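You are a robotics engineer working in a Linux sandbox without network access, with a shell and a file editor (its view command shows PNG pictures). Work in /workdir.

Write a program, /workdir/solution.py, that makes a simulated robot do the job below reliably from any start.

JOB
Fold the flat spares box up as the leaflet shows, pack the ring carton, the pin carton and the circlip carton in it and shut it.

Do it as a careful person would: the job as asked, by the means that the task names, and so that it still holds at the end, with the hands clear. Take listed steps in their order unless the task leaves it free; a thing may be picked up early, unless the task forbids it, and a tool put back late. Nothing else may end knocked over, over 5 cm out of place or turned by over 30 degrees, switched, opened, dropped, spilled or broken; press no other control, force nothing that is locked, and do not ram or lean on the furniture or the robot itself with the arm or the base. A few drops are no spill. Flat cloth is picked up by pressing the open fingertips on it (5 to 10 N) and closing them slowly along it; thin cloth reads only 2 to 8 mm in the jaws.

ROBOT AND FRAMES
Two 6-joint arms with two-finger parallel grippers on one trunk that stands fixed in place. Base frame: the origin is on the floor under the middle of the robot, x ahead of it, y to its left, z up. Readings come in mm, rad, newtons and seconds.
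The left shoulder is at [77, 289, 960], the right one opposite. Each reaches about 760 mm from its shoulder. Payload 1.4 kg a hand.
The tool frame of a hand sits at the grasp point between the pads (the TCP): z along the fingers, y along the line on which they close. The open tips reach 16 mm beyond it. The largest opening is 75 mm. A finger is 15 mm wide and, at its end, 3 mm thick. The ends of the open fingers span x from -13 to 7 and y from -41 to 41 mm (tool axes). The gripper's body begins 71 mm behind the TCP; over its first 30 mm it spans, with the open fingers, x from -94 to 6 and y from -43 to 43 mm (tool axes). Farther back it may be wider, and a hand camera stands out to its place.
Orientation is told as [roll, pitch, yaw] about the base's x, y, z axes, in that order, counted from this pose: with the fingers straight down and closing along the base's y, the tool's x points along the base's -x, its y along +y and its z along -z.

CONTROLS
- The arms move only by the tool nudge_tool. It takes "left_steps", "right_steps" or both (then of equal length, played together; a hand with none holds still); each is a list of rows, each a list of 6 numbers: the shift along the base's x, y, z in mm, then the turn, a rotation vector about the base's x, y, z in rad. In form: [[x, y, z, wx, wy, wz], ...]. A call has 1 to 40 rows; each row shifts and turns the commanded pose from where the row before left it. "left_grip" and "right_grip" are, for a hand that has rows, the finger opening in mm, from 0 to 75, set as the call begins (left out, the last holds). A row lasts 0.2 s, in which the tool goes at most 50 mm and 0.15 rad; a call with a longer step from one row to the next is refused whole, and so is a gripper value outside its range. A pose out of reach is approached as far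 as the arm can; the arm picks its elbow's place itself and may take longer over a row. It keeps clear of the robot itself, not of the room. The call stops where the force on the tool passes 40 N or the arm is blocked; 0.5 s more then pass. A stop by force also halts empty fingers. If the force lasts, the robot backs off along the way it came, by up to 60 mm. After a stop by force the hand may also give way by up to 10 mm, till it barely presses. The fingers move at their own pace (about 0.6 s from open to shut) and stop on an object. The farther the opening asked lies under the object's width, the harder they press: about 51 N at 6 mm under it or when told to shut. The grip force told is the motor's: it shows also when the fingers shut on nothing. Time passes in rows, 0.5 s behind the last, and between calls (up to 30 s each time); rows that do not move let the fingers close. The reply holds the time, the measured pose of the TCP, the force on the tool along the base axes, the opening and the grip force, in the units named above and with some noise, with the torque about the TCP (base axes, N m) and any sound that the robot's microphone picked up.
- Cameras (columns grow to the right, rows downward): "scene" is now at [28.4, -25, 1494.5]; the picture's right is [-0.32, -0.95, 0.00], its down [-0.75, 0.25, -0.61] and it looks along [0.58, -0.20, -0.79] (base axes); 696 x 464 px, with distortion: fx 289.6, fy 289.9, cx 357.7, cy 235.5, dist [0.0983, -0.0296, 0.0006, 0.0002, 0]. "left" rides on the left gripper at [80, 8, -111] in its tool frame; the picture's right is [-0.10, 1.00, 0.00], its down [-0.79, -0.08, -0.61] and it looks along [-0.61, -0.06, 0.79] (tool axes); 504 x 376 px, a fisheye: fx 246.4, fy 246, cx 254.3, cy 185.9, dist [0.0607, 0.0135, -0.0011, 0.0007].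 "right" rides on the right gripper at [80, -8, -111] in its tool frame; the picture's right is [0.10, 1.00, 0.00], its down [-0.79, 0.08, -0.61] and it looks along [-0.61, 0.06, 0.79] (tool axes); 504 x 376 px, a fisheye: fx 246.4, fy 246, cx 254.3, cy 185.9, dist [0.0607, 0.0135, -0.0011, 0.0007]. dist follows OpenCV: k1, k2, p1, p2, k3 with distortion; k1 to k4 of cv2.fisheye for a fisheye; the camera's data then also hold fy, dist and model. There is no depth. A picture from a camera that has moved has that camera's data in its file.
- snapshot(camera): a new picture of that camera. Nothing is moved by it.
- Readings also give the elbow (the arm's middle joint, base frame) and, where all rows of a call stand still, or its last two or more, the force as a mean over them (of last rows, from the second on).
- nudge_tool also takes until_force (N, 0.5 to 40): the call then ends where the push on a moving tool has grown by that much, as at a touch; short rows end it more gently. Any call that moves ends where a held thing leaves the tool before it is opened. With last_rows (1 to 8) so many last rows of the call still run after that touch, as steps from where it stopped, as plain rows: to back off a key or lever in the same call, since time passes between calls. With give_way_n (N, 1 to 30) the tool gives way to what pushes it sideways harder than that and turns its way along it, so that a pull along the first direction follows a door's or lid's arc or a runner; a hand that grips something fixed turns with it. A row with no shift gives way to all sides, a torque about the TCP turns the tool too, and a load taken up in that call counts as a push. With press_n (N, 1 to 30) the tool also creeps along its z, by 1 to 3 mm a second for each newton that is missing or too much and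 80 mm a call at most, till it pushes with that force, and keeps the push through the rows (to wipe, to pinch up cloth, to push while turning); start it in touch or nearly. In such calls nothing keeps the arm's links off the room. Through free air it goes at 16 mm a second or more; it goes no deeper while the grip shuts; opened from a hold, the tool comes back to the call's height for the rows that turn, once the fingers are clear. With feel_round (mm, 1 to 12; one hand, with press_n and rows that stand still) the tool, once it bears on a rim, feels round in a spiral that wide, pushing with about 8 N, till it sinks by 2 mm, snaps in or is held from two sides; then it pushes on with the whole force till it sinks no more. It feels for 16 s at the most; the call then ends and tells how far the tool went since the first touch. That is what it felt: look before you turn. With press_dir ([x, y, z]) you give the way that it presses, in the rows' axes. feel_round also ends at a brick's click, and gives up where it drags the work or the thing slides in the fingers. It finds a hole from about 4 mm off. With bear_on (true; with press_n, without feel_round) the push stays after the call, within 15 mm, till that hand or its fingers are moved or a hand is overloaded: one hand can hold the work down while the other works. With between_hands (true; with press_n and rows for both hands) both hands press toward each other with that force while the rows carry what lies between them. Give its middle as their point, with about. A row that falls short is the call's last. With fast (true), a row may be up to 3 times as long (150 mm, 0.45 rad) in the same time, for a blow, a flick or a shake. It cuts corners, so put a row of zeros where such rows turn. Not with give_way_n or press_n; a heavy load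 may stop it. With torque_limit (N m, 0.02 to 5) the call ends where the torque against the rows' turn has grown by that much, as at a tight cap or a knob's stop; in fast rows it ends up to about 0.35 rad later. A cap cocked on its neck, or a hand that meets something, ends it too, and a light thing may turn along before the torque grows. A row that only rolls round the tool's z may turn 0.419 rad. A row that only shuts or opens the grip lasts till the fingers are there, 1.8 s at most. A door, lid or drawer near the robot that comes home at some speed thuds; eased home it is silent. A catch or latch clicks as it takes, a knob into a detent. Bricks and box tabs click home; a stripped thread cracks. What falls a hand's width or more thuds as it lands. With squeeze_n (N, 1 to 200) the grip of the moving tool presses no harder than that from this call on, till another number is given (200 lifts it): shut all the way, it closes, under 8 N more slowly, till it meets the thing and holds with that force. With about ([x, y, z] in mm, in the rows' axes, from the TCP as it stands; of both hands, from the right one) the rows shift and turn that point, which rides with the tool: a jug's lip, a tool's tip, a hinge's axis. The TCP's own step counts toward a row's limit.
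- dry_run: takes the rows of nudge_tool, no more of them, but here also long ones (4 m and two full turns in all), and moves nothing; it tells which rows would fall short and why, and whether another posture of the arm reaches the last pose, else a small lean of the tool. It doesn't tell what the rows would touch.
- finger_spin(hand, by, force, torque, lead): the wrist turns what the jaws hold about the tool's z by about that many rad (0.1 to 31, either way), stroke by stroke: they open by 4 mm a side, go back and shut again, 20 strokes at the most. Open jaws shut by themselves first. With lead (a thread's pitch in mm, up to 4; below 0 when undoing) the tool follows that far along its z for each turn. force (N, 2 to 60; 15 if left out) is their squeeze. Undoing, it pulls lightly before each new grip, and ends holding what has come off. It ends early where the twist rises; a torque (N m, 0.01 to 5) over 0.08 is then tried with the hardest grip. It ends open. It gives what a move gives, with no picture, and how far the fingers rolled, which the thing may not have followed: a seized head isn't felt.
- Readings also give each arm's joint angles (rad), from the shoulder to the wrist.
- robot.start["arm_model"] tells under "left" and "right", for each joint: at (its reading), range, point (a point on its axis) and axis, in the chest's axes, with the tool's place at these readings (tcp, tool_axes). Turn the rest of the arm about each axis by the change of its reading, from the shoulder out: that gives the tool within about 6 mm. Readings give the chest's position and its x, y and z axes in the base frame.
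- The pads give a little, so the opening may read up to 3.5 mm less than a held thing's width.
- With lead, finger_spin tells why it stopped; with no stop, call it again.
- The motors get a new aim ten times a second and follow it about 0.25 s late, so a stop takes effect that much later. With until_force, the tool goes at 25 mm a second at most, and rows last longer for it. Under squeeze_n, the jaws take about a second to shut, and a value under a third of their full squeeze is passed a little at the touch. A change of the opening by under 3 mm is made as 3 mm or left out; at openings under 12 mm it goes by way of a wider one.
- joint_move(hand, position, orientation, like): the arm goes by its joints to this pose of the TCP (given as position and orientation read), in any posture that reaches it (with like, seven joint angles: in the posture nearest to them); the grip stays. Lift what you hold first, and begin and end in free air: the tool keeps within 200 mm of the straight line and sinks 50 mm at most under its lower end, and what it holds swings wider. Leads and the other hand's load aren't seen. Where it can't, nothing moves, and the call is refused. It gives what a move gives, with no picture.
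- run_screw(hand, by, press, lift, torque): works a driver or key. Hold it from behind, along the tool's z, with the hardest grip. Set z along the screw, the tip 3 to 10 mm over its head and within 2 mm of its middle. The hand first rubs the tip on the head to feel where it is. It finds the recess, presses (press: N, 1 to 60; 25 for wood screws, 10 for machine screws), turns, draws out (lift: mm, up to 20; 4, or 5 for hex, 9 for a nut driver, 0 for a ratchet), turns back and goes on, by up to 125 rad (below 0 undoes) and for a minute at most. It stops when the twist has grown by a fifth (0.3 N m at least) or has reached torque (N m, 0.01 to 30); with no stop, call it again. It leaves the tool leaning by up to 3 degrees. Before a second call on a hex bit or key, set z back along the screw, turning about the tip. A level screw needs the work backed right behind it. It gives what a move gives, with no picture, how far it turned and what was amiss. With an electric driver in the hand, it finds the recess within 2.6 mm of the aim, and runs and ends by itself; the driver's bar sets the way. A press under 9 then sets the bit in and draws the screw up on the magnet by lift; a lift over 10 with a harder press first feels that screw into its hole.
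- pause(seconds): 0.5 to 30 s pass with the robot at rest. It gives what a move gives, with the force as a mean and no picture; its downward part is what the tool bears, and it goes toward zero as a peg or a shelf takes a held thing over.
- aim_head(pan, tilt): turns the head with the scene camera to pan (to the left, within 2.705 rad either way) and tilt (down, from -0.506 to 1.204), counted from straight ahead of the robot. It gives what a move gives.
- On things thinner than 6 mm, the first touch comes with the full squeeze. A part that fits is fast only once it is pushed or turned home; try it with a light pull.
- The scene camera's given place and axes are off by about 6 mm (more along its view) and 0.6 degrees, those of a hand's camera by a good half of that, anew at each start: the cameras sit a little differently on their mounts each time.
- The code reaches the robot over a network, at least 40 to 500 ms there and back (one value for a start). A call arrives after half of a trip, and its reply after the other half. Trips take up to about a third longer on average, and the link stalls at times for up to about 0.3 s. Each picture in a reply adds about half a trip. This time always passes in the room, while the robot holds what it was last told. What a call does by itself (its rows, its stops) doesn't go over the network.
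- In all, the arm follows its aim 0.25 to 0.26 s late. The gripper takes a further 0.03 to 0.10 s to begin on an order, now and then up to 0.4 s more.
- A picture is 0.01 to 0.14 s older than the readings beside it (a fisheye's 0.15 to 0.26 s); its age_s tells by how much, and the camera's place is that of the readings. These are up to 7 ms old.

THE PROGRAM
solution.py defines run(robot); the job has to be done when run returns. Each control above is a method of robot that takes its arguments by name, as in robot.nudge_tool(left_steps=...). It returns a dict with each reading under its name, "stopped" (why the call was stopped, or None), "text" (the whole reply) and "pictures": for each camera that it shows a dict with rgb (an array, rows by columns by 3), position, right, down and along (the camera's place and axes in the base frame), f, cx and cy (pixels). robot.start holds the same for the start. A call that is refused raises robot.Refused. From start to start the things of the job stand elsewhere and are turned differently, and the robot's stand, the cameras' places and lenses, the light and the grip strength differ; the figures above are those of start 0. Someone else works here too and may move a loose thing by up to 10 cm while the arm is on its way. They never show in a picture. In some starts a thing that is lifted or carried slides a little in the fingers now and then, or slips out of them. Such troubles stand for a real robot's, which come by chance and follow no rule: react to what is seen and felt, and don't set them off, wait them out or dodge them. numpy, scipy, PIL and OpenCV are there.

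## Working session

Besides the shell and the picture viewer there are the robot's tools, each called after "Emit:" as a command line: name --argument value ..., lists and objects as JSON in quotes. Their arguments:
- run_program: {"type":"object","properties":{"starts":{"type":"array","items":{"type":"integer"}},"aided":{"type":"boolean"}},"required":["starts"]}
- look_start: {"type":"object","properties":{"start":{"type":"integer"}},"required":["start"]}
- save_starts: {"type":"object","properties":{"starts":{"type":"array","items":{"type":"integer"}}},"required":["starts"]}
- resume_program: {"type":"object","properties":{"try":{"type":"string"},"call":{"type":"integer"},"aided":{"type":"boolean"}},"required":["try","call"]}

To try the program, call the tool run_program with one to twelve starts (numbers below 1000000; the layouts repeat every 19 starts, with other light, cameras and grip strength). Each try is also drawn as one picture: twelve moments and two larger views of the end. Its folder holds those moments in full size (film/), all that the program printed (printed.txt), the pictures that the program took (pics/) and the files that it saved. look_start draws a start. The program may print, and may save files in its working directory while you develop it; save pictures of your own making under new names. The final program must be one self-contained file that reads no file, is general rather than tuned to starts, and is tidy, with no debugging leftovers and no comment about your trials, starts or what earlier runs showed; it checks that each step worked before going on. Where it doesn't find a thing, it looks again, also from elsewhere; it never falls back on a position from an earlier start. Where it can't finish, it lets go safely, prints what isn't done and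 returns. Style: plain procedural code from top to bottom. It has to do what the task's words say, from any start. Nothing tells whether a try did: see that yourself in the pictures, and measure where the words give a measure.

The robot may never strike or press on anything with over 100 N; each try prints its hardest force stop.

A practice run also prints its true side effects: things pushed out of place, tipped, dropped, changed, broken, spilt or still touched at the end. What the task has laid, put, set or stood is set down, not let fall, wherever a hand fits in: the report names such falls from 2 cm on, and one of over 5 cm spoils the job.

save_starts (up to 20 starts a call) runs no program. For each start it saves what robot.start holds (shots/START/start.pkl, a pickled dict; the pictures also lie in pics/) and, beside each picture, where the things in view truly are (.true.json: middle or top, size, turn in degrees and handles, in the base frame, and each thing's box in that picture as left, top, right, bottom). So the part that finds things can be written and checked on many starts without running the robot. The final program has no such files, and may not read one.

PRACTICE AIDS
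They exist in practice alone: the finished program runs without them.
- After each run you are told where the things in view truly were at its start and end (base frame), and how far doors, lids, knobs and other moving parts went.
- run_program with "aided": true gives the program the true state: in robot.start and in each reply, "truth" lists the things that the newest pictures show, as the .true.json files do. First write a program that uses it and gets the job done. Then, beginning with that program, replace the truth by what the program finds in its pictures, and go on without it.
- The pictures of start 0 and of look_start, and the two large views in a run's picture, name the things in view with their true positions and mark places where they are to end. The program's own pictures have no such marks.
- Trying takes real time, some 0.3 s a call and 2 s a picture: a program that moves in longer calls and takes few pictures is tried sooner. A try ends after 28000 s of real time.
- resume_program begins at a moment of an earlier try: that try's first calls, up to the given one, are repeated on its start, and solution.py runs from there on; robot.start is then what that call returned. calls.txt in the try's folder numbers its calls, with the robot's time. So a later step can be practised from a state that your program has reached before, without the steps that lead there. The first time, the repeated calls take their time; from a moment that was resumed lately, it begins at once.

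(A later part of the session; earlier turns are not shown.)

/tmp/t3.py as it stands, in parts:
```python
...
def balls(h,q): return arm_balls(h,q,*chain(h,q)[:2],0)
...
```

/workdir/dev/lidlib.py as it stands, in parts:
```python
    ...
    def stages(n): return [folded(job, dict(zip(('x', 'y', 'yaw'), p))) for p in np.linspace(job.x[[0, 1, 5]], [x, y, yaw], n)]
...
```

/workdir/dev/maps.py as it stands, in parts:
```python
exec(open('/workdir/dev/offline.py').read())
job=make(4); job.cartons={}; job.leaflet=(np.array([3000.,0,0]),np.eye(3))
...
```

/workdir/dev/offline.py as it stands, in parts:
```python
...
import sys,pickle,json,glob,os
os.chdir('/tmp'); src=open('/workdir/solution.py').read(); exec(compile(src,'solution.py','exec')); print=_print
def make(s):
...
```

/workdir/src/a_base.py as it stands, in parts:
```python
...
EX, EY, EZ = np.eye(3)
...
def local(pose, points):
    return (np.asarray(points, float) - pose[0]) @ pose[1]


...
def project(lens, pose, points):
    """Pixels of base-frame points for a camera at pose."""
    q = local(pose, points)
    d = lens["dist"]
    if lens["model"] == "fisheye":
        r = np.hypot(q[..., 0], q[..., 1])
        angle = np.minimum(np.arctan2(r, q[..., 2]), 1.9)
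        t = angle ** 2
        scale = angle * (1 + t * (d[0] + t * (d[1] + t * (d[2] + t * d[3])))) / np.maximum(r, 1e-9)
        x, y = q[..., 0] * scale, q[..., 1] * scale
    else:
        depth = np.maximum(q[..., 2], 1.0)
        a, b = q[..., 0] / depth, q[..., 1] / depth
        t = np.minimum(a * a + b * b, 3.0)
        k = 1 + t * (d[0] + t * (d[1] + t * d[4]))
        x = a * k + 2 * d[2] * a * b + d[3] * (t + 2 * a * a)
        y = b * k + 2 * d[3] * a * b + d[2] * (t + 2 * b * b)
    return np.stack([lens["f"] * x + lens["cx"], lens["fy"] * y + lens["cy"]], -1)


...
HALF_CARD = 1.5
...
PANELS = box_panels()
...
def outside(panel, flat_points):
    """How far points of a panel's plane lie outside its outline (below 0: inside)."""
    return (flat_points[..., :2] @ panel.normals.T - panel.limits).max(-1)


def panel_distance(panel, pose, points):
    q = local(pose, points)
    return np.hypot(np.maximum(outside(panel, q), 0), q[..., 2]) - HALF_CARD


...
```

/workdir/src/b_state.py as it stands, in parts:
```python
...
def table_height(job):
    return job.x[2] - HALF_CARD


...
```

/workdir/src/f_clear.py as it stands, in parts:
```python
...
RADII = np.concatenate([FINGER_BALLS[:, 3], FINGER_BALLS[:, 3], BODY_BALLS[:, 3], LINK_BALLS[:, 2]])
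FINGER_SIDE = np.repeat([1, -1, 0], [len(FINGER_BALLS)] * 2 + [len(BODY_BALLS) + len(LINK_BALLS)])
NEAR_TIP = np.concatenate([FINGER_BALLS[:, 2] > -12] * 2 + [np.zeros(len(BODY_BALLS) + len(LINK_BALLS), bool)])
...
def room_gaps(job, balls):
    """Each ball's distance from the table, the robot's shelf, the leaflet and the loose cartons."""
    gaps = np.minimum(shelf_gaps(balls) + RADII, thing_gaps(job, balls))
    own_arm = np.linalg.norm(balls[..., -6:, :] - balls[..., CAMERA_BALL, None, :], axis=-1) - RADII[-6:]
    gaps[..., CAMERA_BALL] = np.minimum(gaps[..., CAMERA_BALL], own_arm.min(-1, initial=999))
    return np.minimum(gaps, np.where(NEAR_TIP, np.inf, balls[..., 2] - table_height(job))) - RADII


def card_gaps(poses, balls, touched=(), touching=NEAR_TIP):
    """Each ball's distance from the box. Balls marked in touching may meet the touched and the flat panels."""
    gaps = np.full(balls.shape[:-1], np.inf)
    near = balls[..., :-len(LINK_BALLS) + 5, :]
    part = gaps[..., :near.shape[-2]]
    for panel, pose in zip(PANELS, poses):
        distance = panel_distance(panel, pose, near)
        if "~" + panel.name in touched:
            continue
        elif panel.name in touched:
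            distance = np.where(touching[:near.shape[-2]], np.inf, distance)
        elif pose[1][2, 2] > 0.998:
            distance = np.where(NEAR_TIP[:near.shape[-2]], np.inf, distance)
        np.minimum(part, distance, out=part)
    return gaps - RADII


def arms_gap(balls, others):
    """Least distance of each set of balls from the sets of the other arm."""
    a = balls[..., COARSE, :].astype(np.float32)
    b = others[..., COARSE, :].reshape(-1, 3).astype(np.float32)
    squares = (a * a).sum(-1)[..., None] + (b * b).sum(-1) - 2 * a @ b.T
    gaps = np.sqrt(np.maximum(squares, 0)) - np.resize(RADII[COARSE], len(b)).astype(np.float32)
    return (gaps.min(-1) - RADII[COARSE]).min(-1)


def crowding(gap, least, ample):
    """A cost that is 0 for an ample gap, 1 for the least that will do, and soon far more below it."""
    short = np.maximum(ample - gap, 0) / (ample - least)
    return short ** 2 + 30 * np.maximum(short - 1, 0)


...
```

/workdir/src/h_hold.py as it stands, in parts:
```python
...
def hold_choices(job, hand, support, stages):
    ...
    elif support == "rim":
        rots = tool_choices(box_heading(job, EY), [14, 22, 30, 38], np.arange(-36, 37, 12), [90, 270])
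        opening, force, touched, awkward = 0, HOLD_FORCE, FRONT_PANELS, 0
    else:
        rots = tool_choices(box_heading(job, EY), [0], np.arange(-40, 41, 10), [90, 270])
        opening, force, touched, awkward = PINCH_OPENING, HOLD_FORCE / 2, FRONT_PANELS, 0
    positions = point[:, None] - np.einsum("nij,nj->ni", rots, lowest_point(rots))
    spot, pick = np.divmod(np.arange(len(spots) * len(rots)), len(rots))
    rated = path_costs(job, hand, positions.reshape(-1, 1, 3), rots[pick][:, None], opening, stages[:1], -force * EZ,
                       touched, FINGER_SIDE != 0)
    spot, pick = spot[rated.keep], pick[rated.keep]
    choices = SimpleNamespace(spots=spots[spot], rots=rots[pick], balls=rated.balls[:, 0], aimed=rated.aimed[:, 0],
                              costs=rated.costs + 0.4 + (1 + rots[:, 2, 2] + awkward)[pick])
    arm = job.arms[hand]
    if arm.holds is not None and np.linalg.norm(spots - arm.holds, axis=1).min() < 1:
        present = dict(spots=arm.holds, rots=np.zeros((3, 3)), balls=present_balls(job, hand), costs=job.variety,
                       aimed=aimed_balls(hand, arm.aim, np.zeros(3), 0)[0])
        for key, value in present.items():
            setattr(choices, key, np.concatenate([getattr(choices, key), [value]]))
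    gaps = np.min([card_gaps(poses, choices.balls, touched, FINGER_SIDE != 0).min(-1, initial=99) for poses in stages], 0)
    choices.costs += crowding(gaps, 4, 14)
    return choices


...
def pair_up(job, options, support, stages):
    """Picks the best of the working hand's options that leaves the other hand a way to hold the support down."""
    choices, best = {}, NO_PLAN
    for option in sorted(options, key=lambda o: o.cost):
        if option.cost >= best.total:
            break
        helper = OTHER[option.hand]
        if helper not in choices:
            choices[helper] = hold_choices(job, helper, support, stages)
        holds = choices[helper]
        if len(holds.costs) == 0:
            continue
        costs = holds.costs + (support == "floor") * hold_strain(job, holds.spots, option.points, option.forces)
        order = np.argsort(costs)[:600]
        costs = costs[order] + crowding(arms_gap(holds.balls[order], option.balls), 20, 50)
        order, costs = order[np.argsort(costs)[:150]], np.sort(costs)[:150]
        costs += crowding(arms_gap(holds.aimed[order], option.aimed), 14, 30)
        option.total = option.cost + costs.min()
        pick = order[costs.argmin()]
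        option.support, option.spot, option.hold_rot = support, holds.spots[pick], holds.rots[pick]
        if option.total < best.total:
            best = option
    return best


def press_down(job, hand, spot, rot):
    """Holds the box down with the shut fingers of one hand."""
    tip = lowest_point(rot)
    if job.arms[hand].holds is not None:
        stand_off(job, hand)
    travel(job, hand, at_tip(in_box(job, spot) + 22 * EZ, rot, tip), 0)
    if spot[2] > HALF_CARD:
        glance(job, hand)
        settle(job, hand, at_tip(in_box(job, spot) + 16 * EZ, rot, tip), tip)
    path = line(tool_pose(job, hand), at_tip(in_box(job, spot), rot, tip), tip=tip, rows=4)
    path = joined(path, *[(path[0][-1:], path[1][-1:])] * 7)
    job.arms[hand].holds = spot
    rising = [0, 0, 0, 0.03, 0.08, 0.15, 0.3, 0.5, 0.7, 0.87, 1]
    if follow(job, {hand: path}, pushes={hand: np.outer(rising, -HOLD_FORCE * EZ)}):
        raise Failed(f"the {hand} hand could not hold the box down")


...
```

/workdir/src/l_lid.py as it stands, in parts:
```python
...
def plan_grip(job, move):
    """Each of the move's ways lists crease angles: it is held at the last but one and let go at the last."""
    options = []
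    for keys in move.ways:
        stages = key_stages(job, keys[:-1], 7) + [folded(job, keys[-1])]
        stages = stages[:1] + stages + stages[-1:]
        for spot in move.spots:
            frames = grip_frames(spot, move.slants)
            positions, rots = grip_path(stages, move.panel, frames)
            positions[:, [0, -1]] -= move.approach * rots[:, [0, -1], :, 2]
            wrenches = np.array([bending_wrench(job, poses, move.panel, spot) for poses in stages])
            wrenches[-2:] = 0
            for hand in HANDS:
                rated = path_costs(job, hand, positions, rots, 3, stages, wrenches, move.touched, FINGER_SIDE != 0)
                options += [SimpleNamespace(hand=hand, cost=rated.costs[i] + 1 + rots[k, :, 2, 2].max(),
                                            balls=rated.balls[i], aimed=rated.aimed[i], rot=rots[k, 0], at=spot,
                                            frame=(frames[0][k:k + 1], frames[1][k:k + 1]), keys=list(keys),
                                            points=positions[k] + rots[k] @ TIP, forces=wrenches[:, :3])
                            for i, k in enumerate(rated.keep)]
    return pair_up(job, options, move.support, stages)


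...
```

```bash
cd /workdir; sed -i 's/            positions\[:, \[0, -1\]\] -= move.approach \* rots\[:, \[0, -1\], :, 2\]/            positions[:, [0, -1]] -= move.approach * rots[..., 2][:, [0, -1]]/' src/l_lid.py; ./build.py all; OMP_NUM_THREADS=1 python3 dev/maps.py "
import cProfile,pstats
pr=cProfile.Profile(); pr.enable()
for k in (0,4,6,11,15,16,19): print(moves[k][0],rate(k,(380,100,5)).total)
pr.disable(); pstats.Stats(pr).sort_stats('tottime').print_stats(14)
" | cut -c1-140; nproc
```

```text
liftM 1.5921110090935393
strM 1.3404956796568226
feM 2.9900879845654273
roll 1.2682177397716727
back 2.7573993857400647
wingM 14.0
shut 0.9864806025532085
         209636 function calls in 28.473 seconds

   Ordered by: internal time
   List reduced from 247 to 14 due to restriction <14>

   ncalls  tottime  percall  cumtime  percall filename:lineno(function)
    10652   12.009    0.001   12.009    0.001 {method 'reduce' of 'numpy.ufunc' objects}
      200    5.298    0.026    6.180    0.031 solution.py:1128(arms_gap)
     7349    3.331    0.000    3.334    0.000 solution.py:56(local)
     7009    3.054    0.000   13.910    0.002 solution.py:256(outside)
     6915    2.444    0.000   19.435    0.003 solution.py:261(panel_distance)
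      529    0.587    0.001    0.587    0.001 {built-in method numpy._core._multiarray_umath.c_einsum}
      461    0.453    0.001   19.896    0.043 solution.py:1111(card_gaps)
      124    0.204    0.002    0.683    0.006 solution.py:1082(arm_balls)
      318    0.102    0.000    0.214    0.001 solution.py:113(chain)
     3133    0.095    0.000    0.100    0.000 solution.py:40(spin)
       62    0.079    0.001    0.142    0.002 solution.py:858(leaflet_gaps)
        7    0.074    0.011   26.156    3.737 solution.py:1461(pair_up)
      124    0.069    0.001    0.310    0.003 solution.py:854(block_gaps)
       70    0.063    0.001    0.203    0.003 solution.py:150(gravity_load)


2
```

```bash
cd /workdir; cat > /tmp/ed.py <<'E'
def sub(path, old, new):
    s=open('/workdir/'+path).read()
    assert old in s, (path, old)
    open('/workdir/'+path,'w').write(s.replace(old,new,1))
def rep(path, a, b, new):
    s=open('/workdir/'+path).read(); i=s.index(a); j=s.index(b,i+1) if b else len(s)
    open('/workdir/'+path,'w').write(s[:i]+new+s[j:])
E
cp /tmp/ed.py dev/ed.py; python3 - <<'E'
exec(open('/workdir/dev/ed.py').read())
sub('src/a_base.py','''    return (flat_points[..., :2] @ panel.normals.T - panel.limits).max(-1)''','''    beyond = panel.normals @ flat_points[..., :2].reshape(-1, 2).T - panel.limits[:, None]
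    return beyond.max(0).reshape(flat_points.shape[:-1])''')
sub('src/a_base.py','''    q = local(pose, points)
    return np.hypot(np.maximum(outside(panel, q), 0), q[..., 2]) - HALF_CARD''','''    q = local(pose, points)
    return np.sqrt(np.maximum(outside(panel, q), 0) ** 2 + q[..., 2] ** 2) - HALF_CARD''')
rep('src/f_clear.py','def card_gaps','def arms_gap','''def card_gaps(poses, balls, touched=(), touching=NEAR_TIP):
    """Each ball's distance from the raised panels. Balls marked in touching may meet the touched ones;
    a name with ~ before it is left out altogether."""
    gaps = np.full(balls.shape[:-1], 99.0)
    heights = balls[..., 2] - RADII
    for panel, pose in zip(PANELS, poses):
        top = (panel.corners @ pose[1][2, :2]).max() + pose[0][2]
        if top > poses[0][0][2] + 2 and "~" + panel.name not in touched:
            near = (heights < top + 25) & ~(touching & (panel.name in touched))
            gaps[near] = np.minimum(gaps[near], panel_distance(panel, pose, balls[near]))
    return np.where(gaps < 99, gaps - RADII, gaps)


''')
sub('src/f_clear.py','np.where(NEAR_TIP, np.inf, balls[..., 2] - table_height(job))) - RADII','np.where(NEAR_TIP, np.inf, balls[..., 2] - job.x[2] - HALF_CARD)) - RADII')
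rep('src/h_hold.py','''        order = np.argsort(costs)[:600]''','def press_down','''        for few in np.array_split(np.argsort(costs)[:720], 12):
            few = few[option.cost + costs[few] < best.total]
            if len(few) == 0:
                break
            totals = option.cost + costs[few] + crowding(arms_gap(holds.balls[few], option.balls), 20, 50)
            few, totals = few[totals < best.total], totals[totals < best.total]
            totals += crowding(arms_gap(holds.aimed[few], option.aimed), 14, 30)
            if len(few) and totals.min() < best.total:
                pick, best = few[totals.argmin()], option
                best.total, best.support, best.spot, best.hold_rot = totals.min(), support, holds.spots[pick], holds.rots[pick]
    return best


''')
sub('src/h_hold.py','''    gaps = np.min([card_gaps(poses, choices.balls, touched, FINGER_SIDE != 0).min(-1, initial=99) for poses in stages], 0)
    choices.costs += crowding(gaps, 4, 14)
''','''    gaps = card_gaps(stages[0], choices.balls, touched, FINGER_SIDE != 0)
    for poses in stages[1:]:
        still = ["~" + p.name for p, a, b in zip(PANELS, poses, stages[0]) if np.allclose(a[1], b[1])]
        gaps = np.minimum(gaps, card_gaps(poses, choices.balls, [*touched, *still], FINGER_SIDE != 0))
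    choices.costs += crowding(gaps.min(-1, initial=99), 4, 14)
''')
sub('src/h_hold.py','opening, stages[:1], -force * EZ,\n                       touched, FINGER_SIDE != 0)','opening, [], -force * EZ)')
sub('src/h_hold.py','choices.costs += crowding(gaps.min(-1, initial=99), 4, 14)','choices.costs += crowding((gaps / np.where(FINGER_SIDE != 0, 1.0, 1.5)).min(-1, initial=99), 4, 14)')
E
./build.py all; OMP_NUM_THREADS=1 python3 dev/maps.py "
import cProfile,pstats
pr=cProfile.Profile(); pr.enable()
for k in (0,4,6,11,15,16,19): print(moves[k][0],rate(k,(380,100,5)).total)
pr.disable(); pstats.Stats(pr).sort_stats('tottime').print_stats(9)
" | cut -c1-140
```

```text
liftM 1.5921110090935393
strM 1.2700402160290591
feM 2.9900879845654273
roll 1.2683627805818525
back 2.718595532976595
wingM 14.0
shut 0.9864806025532085
         289369 function calls in 6.436 seconds

   Ordered by: internal time
   List reduced from 257 to 9 due to restriction <9>

   ncalls  tottime  percall  cumtime  percall filename:lineno(function)
     1018    1.203    0.001    1.476    0.001 solution.py:1125(arms_gap)
      451    1.153    0.003    2.492    0.006 solution.py:1112(card_gaps)
     5196    0.737    0.000    0.739    0.000 solution.py:56(local)
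    20573    0.690    0.000    0.690    0.000 {method 'reduce' of 'numpy.ufunc' objects}
      529    0.616    0.001    0.616    0.001 {built-in method numpy._core._multiarray_umath.c_einsum}
     4856    0.441    0.000    0.549    0.000 solution.py:256(outside)
      124    0.243    0.002    0.768    0.006 solution.py:1083(arm_balls)
     4762    0.194    0.000    1.314    0.000 solution.py:262(panel_distance)
      318    0.107    0.000    0.225    0.001 solution.py:113(chain)
```

```bash
cd /workdir; cp solution.py /tmp/sol_maps.py; sed "s#/workdir/solution.py#/tmp/sol_maps.py#" dev/offline.py > /tmp/off_maps.py; sed "s#/workdir/dev/offline.py#/tmp/off_maps.py#" dev/maps.py > /tmp/maps_bg.py; OMP_NUM_THREADS=1 nohup python3 /tmp/maps_bg.py "
import builtins
builtins.print(' '*14,' '.join(m[0][:5].rjust(5) for m in moves),flush=True)
for yaw in (0,20,40,-20):
  for y in (-20,40,100,160):
    for x in (340,380,420,460):
        builtins.print('%4d %4d %4d'%(x,y,yaw),' '.join('%4.1f'%p.total+getattr(p,'hand',' ')[0] for p in (rate(k,(x,y,yaw)) for k in range(len(moves)))),flush=True)
" > /tmp/maps.txt 2>&1 &
sleep 1
```

```text
(no output)
```

Emit:
run_program --starts '[4]' --aided true

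```text
start 4: the program ran to its end; ended at 1216 s after 693 calls; force stops 0; side effects: none; picture: runs/073_start4/film.png
truly, at the start (base frame, mm): flat spares box middle [372.0, 136.0, 741.0], turned 2.0 degrees; ring carton middle [448.0, -132.0, 749.0], turned 167.0 degrees; flat spares box inside top [372.0, 137.0, 743.0], turned 2.0 degrees; pin carton middle [535.0, -189.0, 750.0], turned -83.0 degrees; circlip carton middle [525.0, -75.0, 749.0], turned -74.0 degrees; flat spares box left side middle [251.0, 132.0, 741.0], turned to 0.0 degrees (shut 90.0, open 0.0); flat spares box left front ear middle [255.0, 34.0, 741.0], turned to -0.0 degrees (shut 90.0, open 0.0); flat spares box front wall middle [375.0, 40.0, 741.0], turned to -0.0 degrees (shut 90.0, open 0.0); flat spares box wall top middle [376.0, 13.0, 741.0], turned to -0.0 degrees (shut 90.0, open 0.0); flat spares box inner wall middle [377.0, -14.0, 741.0], turned to -0.0 degrees (shut 90.0, open 0.0); flat spares box left back ear middle [248.0, 227.0, 741.0], turned to 0.0 degrees (shut 90.0, open 0.0); flat spares box back wall middle [369.0, 231.0, 741.0], turned to -0.0 degrees (shut 90.0, open 0.0); flat spares box right side middle [492.0, 140.0, 741.0], turned to 0.0 degrees (shut 90.0, open 0.0); flat spares box right front ear middle [496.0, 42.0, 741.0], turned to -0.0 degrees (shut 90.0, open 0.0); flat spares box right back ear middle [489.0, 235.0, 741.0], turned to 0.0 degrees (shut 90.0, open 0.0); flat spares box left lid wing middle [255.0, 321.0, 741.0], turned to 0.0 degrees (shut 90.0, open 0.0)
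truly, at the end (base frame, mm): flat spares box middle [389.0, 83.0, 741.0], turned 9.0 degrees; flat spares box inside top [389.0, 85.0, 743.0], turned 9.0 degrees; flat spares box back wall middle [378.0, 154.0, 766.0], turned to 88.2 degrees (shut 90.0, open 0.0); flat spares box left back ear middle [310.0, 139.0, 766.0], turned to 90.5 degrees (shut 90.0, open 0.0); flat spares box lid middle [388.0, 89.0, 787.0], turned to 94.2 degrees (shut 90.0, open 0.0); flat spares box left lid wing middle [297.0, 73.0, 768.0], turned to 87.8 degrees (shut 90.0, open 0.0); flat spares box left side middle [294.0, 68.0, 766.0], turned to 89.6 degrees (shut 90.0, open 0.0); flat spares box right side middle [485.0, 98.0, 766.0], turned to 89.6 degrees (shut 90.0, open 0.0)
truly, parts that move: flat spares box left side turns from 90 (shut) to 0 (open) degrees: 0 at the start, 0 to 134.6 on the way, 89.6 at the end; flat spares box left front ear turns from 90 (shut) to 0 (open) degrees: -0 at the start, -0.9 to 139.4 on the way, 89.6 at the end; flat spares box front wall turns from 90 (shut) to 0 (open) degrees: -0 at the start, -0.2 to 98.5 on the way, 89.4 at the end; flat spares box wall top turns from 90 (shut) to 0 (open) degrees: -0 at the start, -1.1 to 98.1 on the way, 88.9 at the end; flat spares box inner wall turns from 90 (shut) to 0 (open) degrees: -0 at the start, -0.8 to 109.6 on the way, 90.2 at the end; flat spares box left back ear turns from 90 (shut) to 0 (open) degrees: 0 at the start, -2.3 to 153.9 on the way, 90.5 at the end; flat spares box back wall turns from 90 (shut) to 0 (open) degrees: -0 at the start, -0 to 90.6 on the way, 88.2 at the end; flat spares box right side turns from 90 (shut) to 0 (open) degrees: 0 at the start, 0 to 135.3 on the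 way, 89.6 at the end
```

```bash
cd /workdir; ./p "" 200
```

```text
== 073_start4
--- survey at call 0, clock 0
   4 s 1.00/272 box 372 136 y2 (+4 -11 -0)
  29 s 1.00/272 box 372 136 y2 (+5 -9 -1)
--- raise_sides at call 30, clock 54
  30 >> lift side+: l 0.8/1.7 at [145.   0.] z [-10. -31. -95.] hold [-32. -20.] [ 31.   0. -95.] var 0.0 1s
  34 l 0.97/79 box 372 136 y2 (+6 -10 -0)
       pushed 100% 8.6 N  s+ 39
  47 l 0.98/90 box 372 136 y2 (+6 -9 -1) s+ 17
  47 >> lift side+: l 0.9/1.0 at [145.   0.] z [-15. -29. -95.] hold [-32. -20.] [0. 0. 0.] var 0.0 0s
  49 l 0.98/96 box 372 136 y2 (+6 -7 -2)
       pushed 100% 4.4 N  s+ 90
  62 l 0.99/77 box 371 136 y2 (+8 -8 -1) s+ 50
  62 >> stroke side+: l 0.1/0.2 at [145.   0.] z [ -0. -24. -97.] hold [-32. -20.] [0. 0. 0.] var 0.0 1s
  64 l 0.98/61 box 371 136 y2 (+8 -9 -1)
       pushed 98% 3.9 N  s+ 135
  77 l 0.97/65 box 371 136 y2 (+9 -8 -1) s+ 80
  77 >> lift side-: r 1.6/2.4 at [-145.  -45.] z [  8.  59. -80.] hold [ 32. -20.] [ -6. -51. -86.] var 0.0 1s
  83 r 0.90/111 box 371 136 y2 (+7 -7 -0)
       pushed 99% 8.9 N  s- 35
  98 r 0.98/121 box 372 135 y3 (+8 -7 -2) s- 17
  98 >> lift side-: r 1.9/2.3 at [-145.  -45.] z [  8.  59. -80.] hold [ 32. -20.] [0. 0. 0.] var 0.0 1s
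 100 r 0.97/121 box 372 135 y3 (+9 -7 -1)
       pushed 100% 3.9 N  s- 86
 112 r 0.97/116 box 372 135 y3 (+8 -7 -2) s- 47
 112 >> stroke side-: r 0.6/1.1 at [-145.  -45.] z [-35.  67. -66.] hold [ 32. -20.] [0. 0. 0.] var 0.0 2s
 114 r 0.97/127 box 372 135 y3 (+8 -8 -1)
       pushed 99% 3.4 N  s- 134
 125 r 0.96/109 box 372 135 y3 (+8 -8 -2) s- 78
--- fold_ears at call 125, clock 211
 125 >> stroke front ear-: r 2.7/3.2 at [-141. -114.] z [-34.  39. -86.] hold [ 0. 20.] [  5. -31. -95.] var 0.0 1s
 130 r 0.94/137 box 372 135 y3 (+8 -8 -1)
       pushed 24% 2.9 N  s- 96 fe- 17
 140 r 0.95/51 box 372 135 y3 (+8 -8 -1) s- 78 fe- 7
 140 >> stroke front ear-: r 2.8/3.3 at [-141. -114.] z [ -5.  69. -72.] hold [ 0. 20.] [-13. -21. -97.] var 0.7 1s
 145 r 0.84/42 box 372 135 y3 (+9 -8 -1)
       pushed 100% 0.6 N  s- 70 fe- 139
 157 r 0.94/91 box 372 135 y3 (+9 -8 -1) fe- 80
 157 >> stroke front ear+: r 1.8/2.4 at [ 141. -114.] z [  3.  51. -86.] hold [-32.  20.] [  5. -31. -95.] var 0.0 1s
 162 r 0.96/79 box 372 135 y3 (+9 -8 -1)
       pushed 99% 0.7 N  s+ 77 fe+ 128
 175 r 0.93/93 box 372 134 y3 (+8 -8 -1) fe+ 75
 175 >> stroke back ear-: l 2.6/3.4 at [-141.  114.] z [-34. -39. -86.] hold [-32. -40.] [ -7.  31. -95.] var 0.0 0s
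 181 l 0.92/92 box 372 134 y3 (+9 -8 -1)
       pushed 7% 2.1 N 
 190 l 0.98/111 box 372 134 y3 (+7 -8 -1) s- 66
 190 >> stroke back ear-: l 3.0/3.7 at [-141.  114.] z [-30. -55. -78.] hold [  0. -40.] [ -7.  31. -95.] var 0.7 1s
 195 l 0.97/94 box 372 134 y3 (+8 -9 -2)
       pushed 15% 2.0 N  s- 89 be- 9
 203 l 0.99/143 box 372 134 y3 (+9 -8 -2) s- 78 be- 23
 203 >> stroke back ear-: l 1.8/2.5 at [-141.  114.] z [ 29. -63. -72.] hold [-32. -40.] [ -7.  31. -95.] var 1.4 1s
 208 l 0.96/119 box 372 134 y3 (+9 -8 -1)
       pushed 99% 0.5 N  s- 71 be- 143
 219 l 0.98/116 box 372 134 y3 (+9 -8 -1) be- 70
 219 >> stroke back ear+: l 1.9/2.2 at [141. 114.] z [ -5. -69. -72.] hold [-32. -40.] [0. 0. 0.] var 0.0 0s
 221 l 0.91/84 box 372 134 y3 (+9 -9 -1)
       pushed 100% 0.2 N  s+ 70 be+ 137
 233 l 0.90/108 box 372 134 y3 (+8 -9 -1) be+ 80
 233 >> stroke side-: r 0.2/1.0 at [-145.  -30.] z [  0.  47. -88.] hold [-32.  20.] [ -8. -51. -86.] var 0.0 2s
 239 r 0.84/90 box 372 134 y3 (+7 -7 -1)
       pushed 100% 1.5 N  s- 91
 246 r 0.73/74 box 372 134 y3 (+8 -8 -1) s- 78
 246 >> stroke side+: l 0.0/0.7 at [145.  30.] z [   0.    0. -100.] hold [-32. -20.] [ 12.  16. -98.] var 0.0 1s
 252 l 1.00/109 box 372 134 y2 (+9 -9 -0)
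       pushed 100% 1.5 N  s+ 92
 259 l 0.95/97 box 372 134 y2 (+9 -9 -0) s+ 80
--- raise_front at call 259, clock 472
 259 >> lift inner: r 0.6/1.0 at [   0. -171.] z [ 16.  10. -98.] hold [0. 0.] [  5. -31. -95.] var 0.0 1s
 265 r 0.90/57 box 372 134 y2 (+8 -6 -0)
       pushed 100% 7.0 N  fr 23 rim 13 in 12
 280 r 0.95/101 box 372 134 y2 (+9 -9 -1) fr 6 rim -1 in -1
 280 >> lift inner: r 1.0/1.6 at [   0. -171.] z [ 16.  15. -98.] hold [ 0. 20.] [ 21. -40. -89.] var 0.0 1s
 285 r 0.98/76 box 372 134 y2 (+10 -7 -1)
       pushed 100% 2.3 N  s+ 77 fe+ 78 fr 52 rim 8 in 7
 300 r 0.95/102 box 372 134 y2 (+10 -8 -0) fe+ 75 fr 25 rim 1 in 1
--- lock_front at call 300, clock 542
 300 >> roll inner: r 0.0/1.1 at 0 z [ 13.  -0. -99.] hold [ 0. 20.] [0. 0. 0.] var 0.0 1s
 302 r 0.97/99 box 372 134 y2 (+10 -7 -0)
       pushed 96% 8.4 N  s- 74 fe- 128 s+ 73 fe+ 128 fr 98 rim 52 in 13
 337 r 0.95/68 box 372 134 y2 (+10 -7 -0) s- 89 fe- 90 s+ 89 fe+ 90 fr 90 rim 78 in 102
   [341] heard: click, click
 344 r 0.91/67 box 372 134 y2 (+9 -7 -0) rim 80 in 99
--- square_back_ears at call 344, clock 627
 344 >> stroke back ear-: l 0.0/1.4 at [-141.  110.] z [ -9. -22. -97.] hold [  0. -20.] [ -7.  31. -95.] var 0.0 1s
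 350 l 0.95/98 box 371 134 y2 (+10 -8 -0)
       pushed 98% 0.3 N  be- 153
 360 l 0.96/97 box 371 134 y2 (+9 -7 -0) be- 91
 360 >> stroke back ear+: l 0.1/1.3 at [141. 110.] z [-11. -32. -94.] hold [-64. -20.] [ 12.  15. -98.] var 0.0 1s
 366 l 0.99/97 box 371 134 y2 (+9 -7 -1)
       pushed 99% 0.8 N  be+ 153
 376 l 0.87/89 box 371 134 y2 (+9 -7 -0) be+ 91
--- raise_back at call 376, clock 692
 376 >> lift flap: l 0.5/1.0 at [-40. 292.] z [  0. -10. -99.] hold [-32. -20.] [ 12.  15. -98.] var 0.0 1s
 382 l 0.96/135 box 371 134 y2 (+8 -7 -1)
       pushed 100% 6.6 N  bk 5 lid 47 flp 4
 394 l 0.92/180 box 371 134 y2 (+8 -7 -0) bk 0 lid 17
 394 >> grip lid: l 0.4/3.1 at [-40 234] z [ 26. -59. -76.] hold [-32.  20.] [-21.  40. -89.] var 0.0 1s
 399 l 0.82/182 box 371 134 y2 (+8 -7 -0)
 410 l 0.80/128 box 372 134 y3 (+8 -7 -1) bk 44 lid 12 flp -1
--- fold_wings at call 410, clock 756
 410 >> grip wing-: l 1.1/1.5 at [-122  220] z [ -0. -57. -82.] hold [-50. -68.] [   0.   -0. -100.] var 0.0 0s
 413 r 0.89/139 box 372 134 y3 (+8 -7 -1)
 418 l 0.78/115 box 372 134 y2 (+7 -8 -0)
   [423] stopped in row 19 (left hand): the held thing left the tool; the commanded pose is now the measured one
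 423 !! the left hand was stopped at the box  bk 24 lid -0 w- 71
 432 s 1.00/253 box 391 140 y2 (+8 -9 -1) bk 30 lid 8 w- 34
 432 >> grip wing-: l 1.1/1.6 at [-122  220] z [ -0. -79. -62.] hold [-50. -68.] [ 17.  -0. -98.] var 0.7 0s
 436 r 0.95/192 box 391 140 y2 (+9 -8 -1)
 443 l 0.79/142 box 393 141 y3 (+8 -8 -1)
 449 !! the left hand missed the card  bk 25 flp -9 w- 31
 458 s 1.00/254 box 399 135 y2 (+8 -8 -0) bk 29 flp -2 w- 25
 458 >> grip wing-: l 1.6/2.1 at [-122  220] z [ 16. -74. -65.] hold [-25. -68.] [ 17.  -0. -98.] var 1.4 0s
 462 r 0.97/187 box 399 135 y2 (+8 -8 -0)
 469 l 0.85/148 box 399 131 y3 (+8 -5 -1)
 483 l 0.82/128 box 405 129 y0 (+4 -4 -0) flp -17 w- 82
 483 >> slide r at [-50. -68.  24.] from [409. 125.  -0.] to [470. 105.  53.]
 489 r 0.97/207 box 405 129 y0 (+7 -5 -1)
 497 r 0.98/217 box 468 116 y54 (+8 -7 -0)
 497 >> grip wing+: l 0.4/0.8 at [122 220] z [ -0. -79. -62.] hold [-50. -68.] [ 34.  -0. -94.] var 0.0 1s
 499 r 0.97/194 box 468 116 y54 (+7 -8 -0)
 504 l 0.69/90 box 472 117 y55 (+4 -8 -1)
 516 l 0.86/160 box 472 117 y55 (+5 -8 -1) lid 12 w+ 89
 516 >> slide r at [-50. -68.  24.] from [477. 109.  54.] to [470. 105.  52.]
 522 r 0.86/182 box 475 119 y55 (+6 -8 -1) bk 37
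 530 r 0.90/189 box 465 111 y53 (+7 -7 -1)
 530 >> grip flap: l 4.6/5.1 at [ 20 272] z [ 26. -78. -57.] hold [-50. -68.] [ 50.  -0. -87.] var 0.0 1s
 532 r 0.97/215 box 465 111 y53 (+7 -8 -1)
 537 l 0.76/124 box 469 112 y53 (+3 -9 -1)
 551 l 0.84/166 box 469 111 y54 (+5 -8 -2) flp 56
--- pack_cartons at call 551, clock 1002
 551 >> pack ring: r 0.0/0.4 at [-48.   4.   3.] z [ 16. -32. -93.] hold [0, 0] [ -0.   0. 100.] var 0.0 1s
 568 r 0.94/198 box 469 111 y54 (+6 -5 -0) bk 13
 579 r 0.96/212 box 469 111 y54 (+7 -8 -1)
 579 >> pack pin: r 0.0/2.4 at [8. 4. 2.] z [ 32. -34. -88.] hold [0, 0] [ -0.   0. 100.] var 0.0 0s
 592 r 0.87/114 box 469 111 y54 (+6 -6 -1)
 603 r 0.85/122 box 469 111 y54 (+7 -8 -1)
 603 >> slide r at [-50. -68.  24.] from [476. 103.  53.] to [440.  45.  45.]
 605 r 0.97/198 box 469 111 y54 (+6 -11 -1)
 613 r 0.99/196 box 440 52 y45 (+6 -6 -1)
 613 >> pack circlip: r 0.0/0.6 at [64.  4.  2.] z [ 41. -23. -88.] hold [0, 0] [  0.  -0. 100.] var 0.0 1s
 624 r 0.85/97 box 440 52 y45 (+6 -6 -0)
 635 r 0.94/110 box 441 52 y45 (+8 -8 -0)
--- shut_box at call 635, clock 1124
 635 >> slide r at [-50. -68.  24.] from [449.  44.  45.] to [395.  75.   8.]
 637 r 0.94/188 box 441 52 y45 (+4 -10 -1)
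 645 r 0.98/193 box 390 80 y9 (+8 -5 -1)
 645 >> shut : l 1.0/1.7 at 0.0 z [   0.   -0. -100.] hold [-50. -69.] [  0.  62. -79.] var 0.0 1s
 647 r 0.96/211 box 390 80 y9 (+7 -4 -1)
 651 l 0.83/46 box 390 80 y9 (+7 -3 -1) rim 87 in 92
       pushed 100% 0.9 N  bk 90 lid 50 w- 86
       pushed 94% 1.6 N  lid 64
 665 r 0.93/115 box 390 79 y9 (+7 -4 -1)
       pushed 91% 6.1 N  bk 88 lid 68 flp 113
       pushed 77% 4.2 N  lid 74
       pushed 100% 4.0 N  lid 82 flp 101
       pushed 100% 4.0 N  flp 92
       pushed 100% 5.0 N  lid 93 flp 87
 689 r 0.97/116 box 389 83 y9 (+8 -6 -1)
--- end at call 689, clock 1206
```

View /workdir/runs/073_start4/film.png

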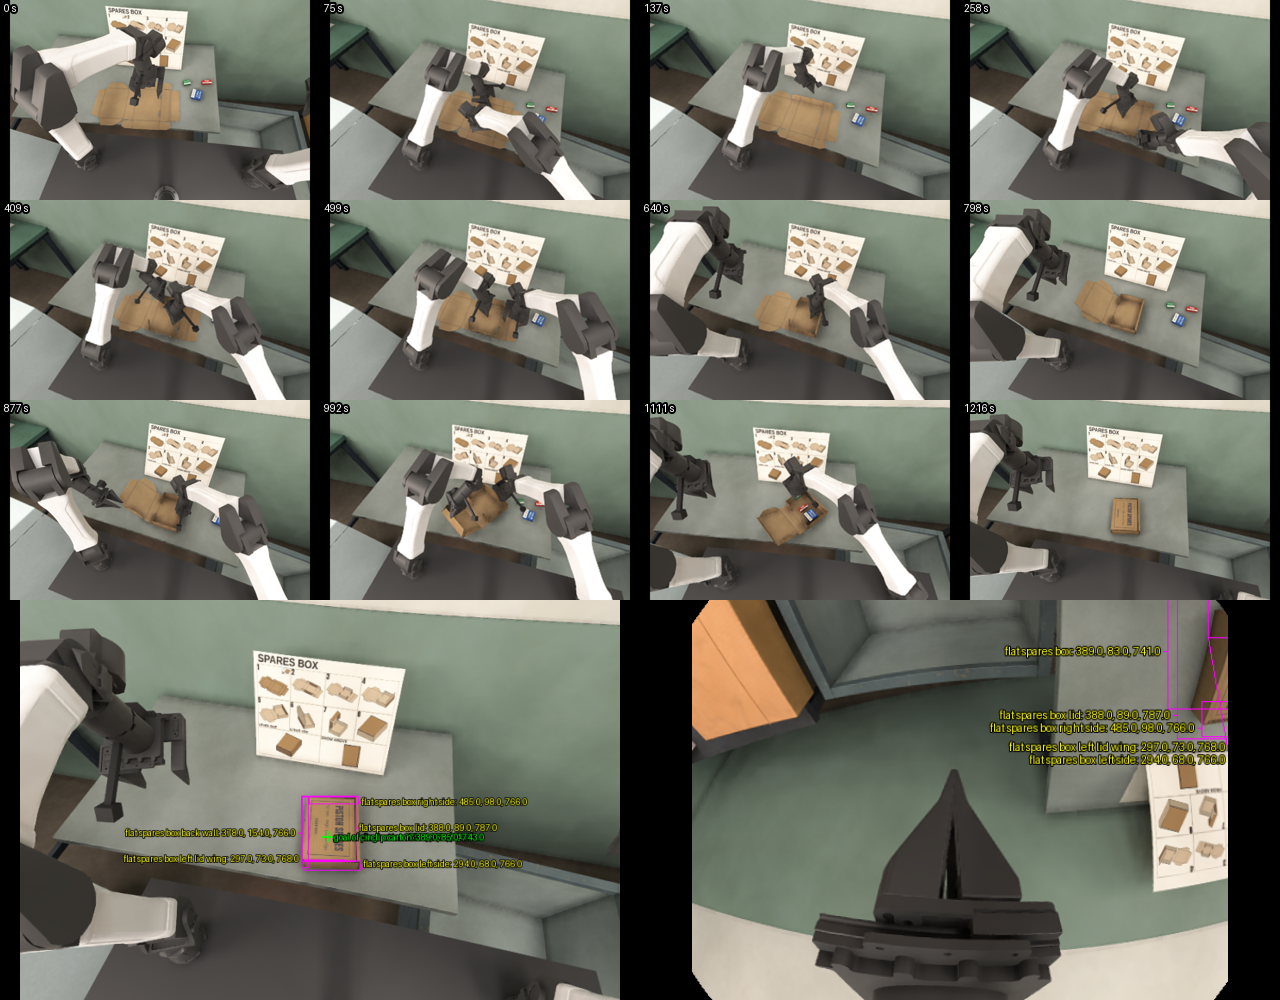

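```bash
cat /tmp/maps.txt | sed 's/14\.0 /  -- /g' | sed 's/\([0-9]\)\.[0-9]\([lr]\)/\1\2/g; s/  */ /g'
```

```text
 liftM liftP lift2 lift2 strM strP feM feP beM beP front roll bkeM bkeP lided back wingM wingP flap shut
 340 -20 0 -- 1r -- 1r 2l 0l 3r 2r 3l 2l 1r 1r 1l 1l 0l 2l -- -- 0l 0l
 380 -20 0 1r 1r 1l 1r 1r 0r 2r 2r 3l 2l 1r 1r 0l 1l 0l 2l -- -- 0l 0l
 420 -20 0 1r 2r 1l 2r 0l 1r 2r 2r 1l 2l 1r 1r 0l 1l 0l 2l -- -- 0l 0l
 460 -20 0 1l 3r 2l 3r 1l 1l 1r 2r 1l 2l 1r 1r 0l 2l 0l 2l -- -- 0l 0l
 340 40 0 -- 1r -- 1l 2l 0r 3r 2r 3l 2l 1r 1r 0l 1l 0l 2l -- -- 0l 0l
 380 40 0 1r 1r 1r 1l 1l 0l 3r 2r 2l 2l 1r 1r 0l 1l 0l 2l -- -- 0l 0l
 420 40 0 1r 2l 1r 1l 0r 0l 1r 2r 2l 2l 1r 1r 1l 1l 0l 2l -- -- 0l 0l
 460 40 0 1r 4l 1r 2l 1r 1r 1r 2r 1l 2l 1r 1r 1l 1l 1l 2l -- -- 0l 0l
 340 100 0 -- 1l -- 1l 2r 0l 3r 2r 3l 2l 1r 1r 1l 1l 0l 2l -- -- 0l 1l
 380 100 0 1r 1l 1r 1l 1r 0l 3r 2r 2l 2l 1r 1r 1l 1l 1l 2l -- -- 0l 1l
 420 100 0 1r 2l 1r 1l 0r 1r 1r 2r 2l 2l 1r 1r 1l 1l 1l 3l -- -- 0l 1l
 460 100 0 1r 4l 1r 3l 0r 1r 1r 3r 2l 3l 1r 1r 3l 2l 1l 6l -- -- 0l 2l
 340 160 0 -- 1l -- 1l 2r 0l 3r 2r 4l 2l 1r 1r 1l 1l 1l 7l 1l -- 0l 2l
 380 160 0 1r 1l 1r 1l 1r 0l 3r 2r 2l 2l 1r 1r 2r 1l 1l 7l 1l -- 0l 4l
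 420 160 0 1r 2l 1r 2l 0r 1r 1r 2r 2l 2l 1r 1r 3r 1l 1l 13l -- -- 0l 5l
 460 160 0 1r 5l 1r 3l 0r 1r 1r 3r 3l 4l 1r 2r -- 4l 2l -- -- -- 0l 11l
 340 -20 20 1r 1l 2r 1r 1r 0l 2r 2r -- 1l 1r 2r 2l 3l 1l 2l -- 0l 1l 0l
 380 -20 20 1r 1l 1r 1l 0r 0l 1r 2r 3l 1l 1r 2r -- 1l 1l 2l 3l 0l 0l 0l
 420 -20 20 1r 1l 1r 1l 0r 0l 1r 3r 3l 1l 1r 2r -- 1l 0l 2l 0l 0l 0l 0l
 460 -20 20 1r 1l 1r 1l 0r 1l 1r 3r 2l 2l 1r 2r 13l 1l 0l 3l 0l 3l 0l 0l
 340 40 20 1r 1l 2r 1l 1r 0l 2r 2r -- 1l 1r 1r 1l 2l 1l 2l -- 1l 0l 0l
 380 40 20 1r 1l 1r 1l 0r 0l 1r 3r 3l 1l 1r 1r 0l 5l 1l 2l 3l 1l 0l 0l
 420 40 20 1r 1l 1r 1l 0r 0l 1r 3r 3l 2l 1r 1r 4l 1l 1l 2l 1l 2l 0l 0l
 460 40 20 1r 2l 1r 1l 0r 1l 1r 3r 1l 2l 1r 1r -- 1l 1l 2l 9l -- 0l 0l
 340 100 20 2r 1l 5r 1l 1r 0l 2r 2r -- 1l 1r 1r 1l 2l 1l 2l -- 11l 0l 0l
 380 100 20 1r 1l 1r 1l 0r 0l 1r 3r 3l 1l 1r 1r 0l 2l 1l 2l -- 13l 0l 0l
 420 100 20 1r 1l 1r 1l 0r 0l 1r 3r 3l 2l 1r 1r -- 2l 1l 2l -- -- 0l 0l
 460 100 20 1r 2l 1r 2l 0r 1l 1r 4r 2l 2l 1r 1r -- 2l 1l 3l -- -- 0l 1l
 340 160 20 3r 1l 5r 1l 1r 0l 2r 3r -- 1l 1r 1r 1l 2l 1l 2l -- -- 0l 1l
 380 160 20 1r 2l 1r 1l 0r 0l 1r 3r 3l 2l 1r 1r 2l 2l 1l 2l -- -- 0l 1l
 420 160 20 1r 2l 1r 2l 0r 1l 1r 3r 3l 2l 1r 2r 3l 2l 1l 3l -- -- 0l 1l
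 460 160 20 1r 3l 1r 2l 0r 1l 1r 4r 3l 3l 1r 3r -- 5l 2l 10l -- -- 0l 3l
 340 -20 40 1r 1l 1r 1l 0r 0l 1r 3l -- 1l 1r 2r -- 1l 3l 2l -- 0l 1l -- 
 380 -20 40 1r 1l 1r 1l 0r 0l 1r 4r -- 1l 1r 2r -- 1l 1l 2l -- 0l 2l 0l
 420 -20 40 1r 1l 1r 1l 0r 0l 1r 4r 4r 1l 1r 2r -- 1l 1l -- 0l 0l 3l 0l
 460 -20 40 1r 1l 1r 1l 0r 0l 1r -- 2r 1l 1r 3r -- 1l 1l -- 0l 0l -- 0l
 340 40 40 1r 1l 1r 1l 0r 0l 1r 2l -- 1l 1r 2r -- 1l 3l 2l -- 0l 1l -- 
 380 40 40 1r 1l 1r 1l 0r 0l 1r 3l 5l 1l 1r 2r -- 1l 1l 2l -- 0l 1l 0l
 420 40 40 1r 1l 1r 1l 0r 0l 1r 6l 6l 1l 1r 2r -- 1l 1l 2l 0l 0l 1l 0l
 460 40 40 1r 1l 1r 1l 0r 0l 1r 10l 2r 1l 1r 2r -- 1l 1l -- 0l 0l 1l 1l
 340 100 40 1r 1l 1r 1l 0r 0l 1r 2l -- 1l 1r 1r -- 1l 4l 3l -- 0l 0l -- 
 380 100 40 1r 1l 1r 1l 0r 0l 1r 3l 5l 1l 1r 1r 2r 1l 1l 2l -- 0l 0l 0l
 420 100 40 1r 1l 1r 1l 0r 0l 1r 4l 3r 1l 1r 2r -- 1l 1l 2l 0l 0l 0l 1l
 460 100 40 1r 2l 1r 2l 0r 1l 1r 7l 2r 1l 1r 2r 7l 1l 1l 2l 0l 0l 0l 4l
 340 160 40 1r 1l 1r 1l 0r 0l 1r 2l -- 1l 1r 2r 3r 1l 4l 3l -- 0l 1l -- 
 380 160 40 1r 1l 1r 1l 0r 1l 1r 4l 9l 1l 1r 2r 1r 1l 2l 2l -- 0l 0l 1l
 420 160 40 1r 2l 1r 2l 0r 1l 1r 5l 3l 1l 1r 2r 8l 1l 2l 2l 1l 0l 0l 2l
 460 160 40 1r 3l 1r 3l 0r 1l 1r 6l 2r 2l 1r -- 8r 3l 2l 8l 0l 1l 0l -- 
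 340 -20 -20 1l 1r 2l 1r 1l 0r -- 1r 2l 2l 1r 1r 1l 0l 1l 2l -- -- 0l 0l
 380 -20 -20 1l 1r 1l 1r 0l 0r 3r 1r 1l 3l 1r 1r 0l 0l 1l 2l -- -- 0l 0l
 420 -20 -20 1l 1r 1l 1r 0l 0r 3r 1r 1l 4l 1r 1r 0l 1l 1l 2l -- -- 0l 1l
 460 -20 -20 1l 2r 1l 1r 0l 0r 1r 2r 1l 3l 1r 1r 0l 2l 1l 2l -- -- 0l 1l
 340 40 -20 1l 1r 2l 1l 1l 0r -- 1r 2l 2l 1r 1r 0l 0l 1l 2l -- -- 0l 1l
 380 40 -20 1l 1r 1l 1r 1l 0r 3r 1r 1l 2l 1r 1r 0l 1l 1l 2l -- -- 0l 1l
 420 40 -20 1l 1r 1l 1r 0l 0r 3r 1r 1l 4l 1r 1r 0l 1l 1l 2l -- -- 0l 1l
 460 40 -20 1l 1r 1l 2r 1l 1r 1r 2r 1l 5l 1r 1r 1l 1l 1l 4l -- -- 0l 2l
 340 100 -20 2l 1r 2l 1l 1l 0r -- 1r 2l 2l 1r 1r 0l 0l 1l 3l 1l -- 0l 1l
 380 100 -20 1l 1r 1l 1r 0l 0r 3r 1r 1l 2l 1r 1r 0l 1l 1l 6l 1l -- 0l 1l
 420 100 -20 1l 1r 1l 1r 0l 0r 3r 1r 1l 3l 1r 1r 1l 1l 1l 6l 3l -- 0l 3l
 460 100 -20 2l 1r 2r 1r 1r 0r 2r 2r 1l 5l 1r 1r 2l 1l 1l 11l -- -- 0l 8l
 340 160 -20 3l 1r 2l 1r 1l 0r -- 1r 2l 2l 1r 1r 1l 1l 1l 11l 1l -- 0l 3l
 380 160 -20 2l 1r 2l 1r 1r 0r 3r 1r 2l 3l 1r 1r 3l 1l 1l 11l 1l -- 0l 7l
 420 160 -20 2r 1r 2r 1r 1r 0r 3r 1r 2l 4l 1r 1r 11l 2l 2l -- 3l -- 0l -- 
 460 160 -20 2r 2r 2r 2r 1r 1r 2r 2r 4l 10l 1r 2r -- 4l 4l -- -- -- 1l -- 
```

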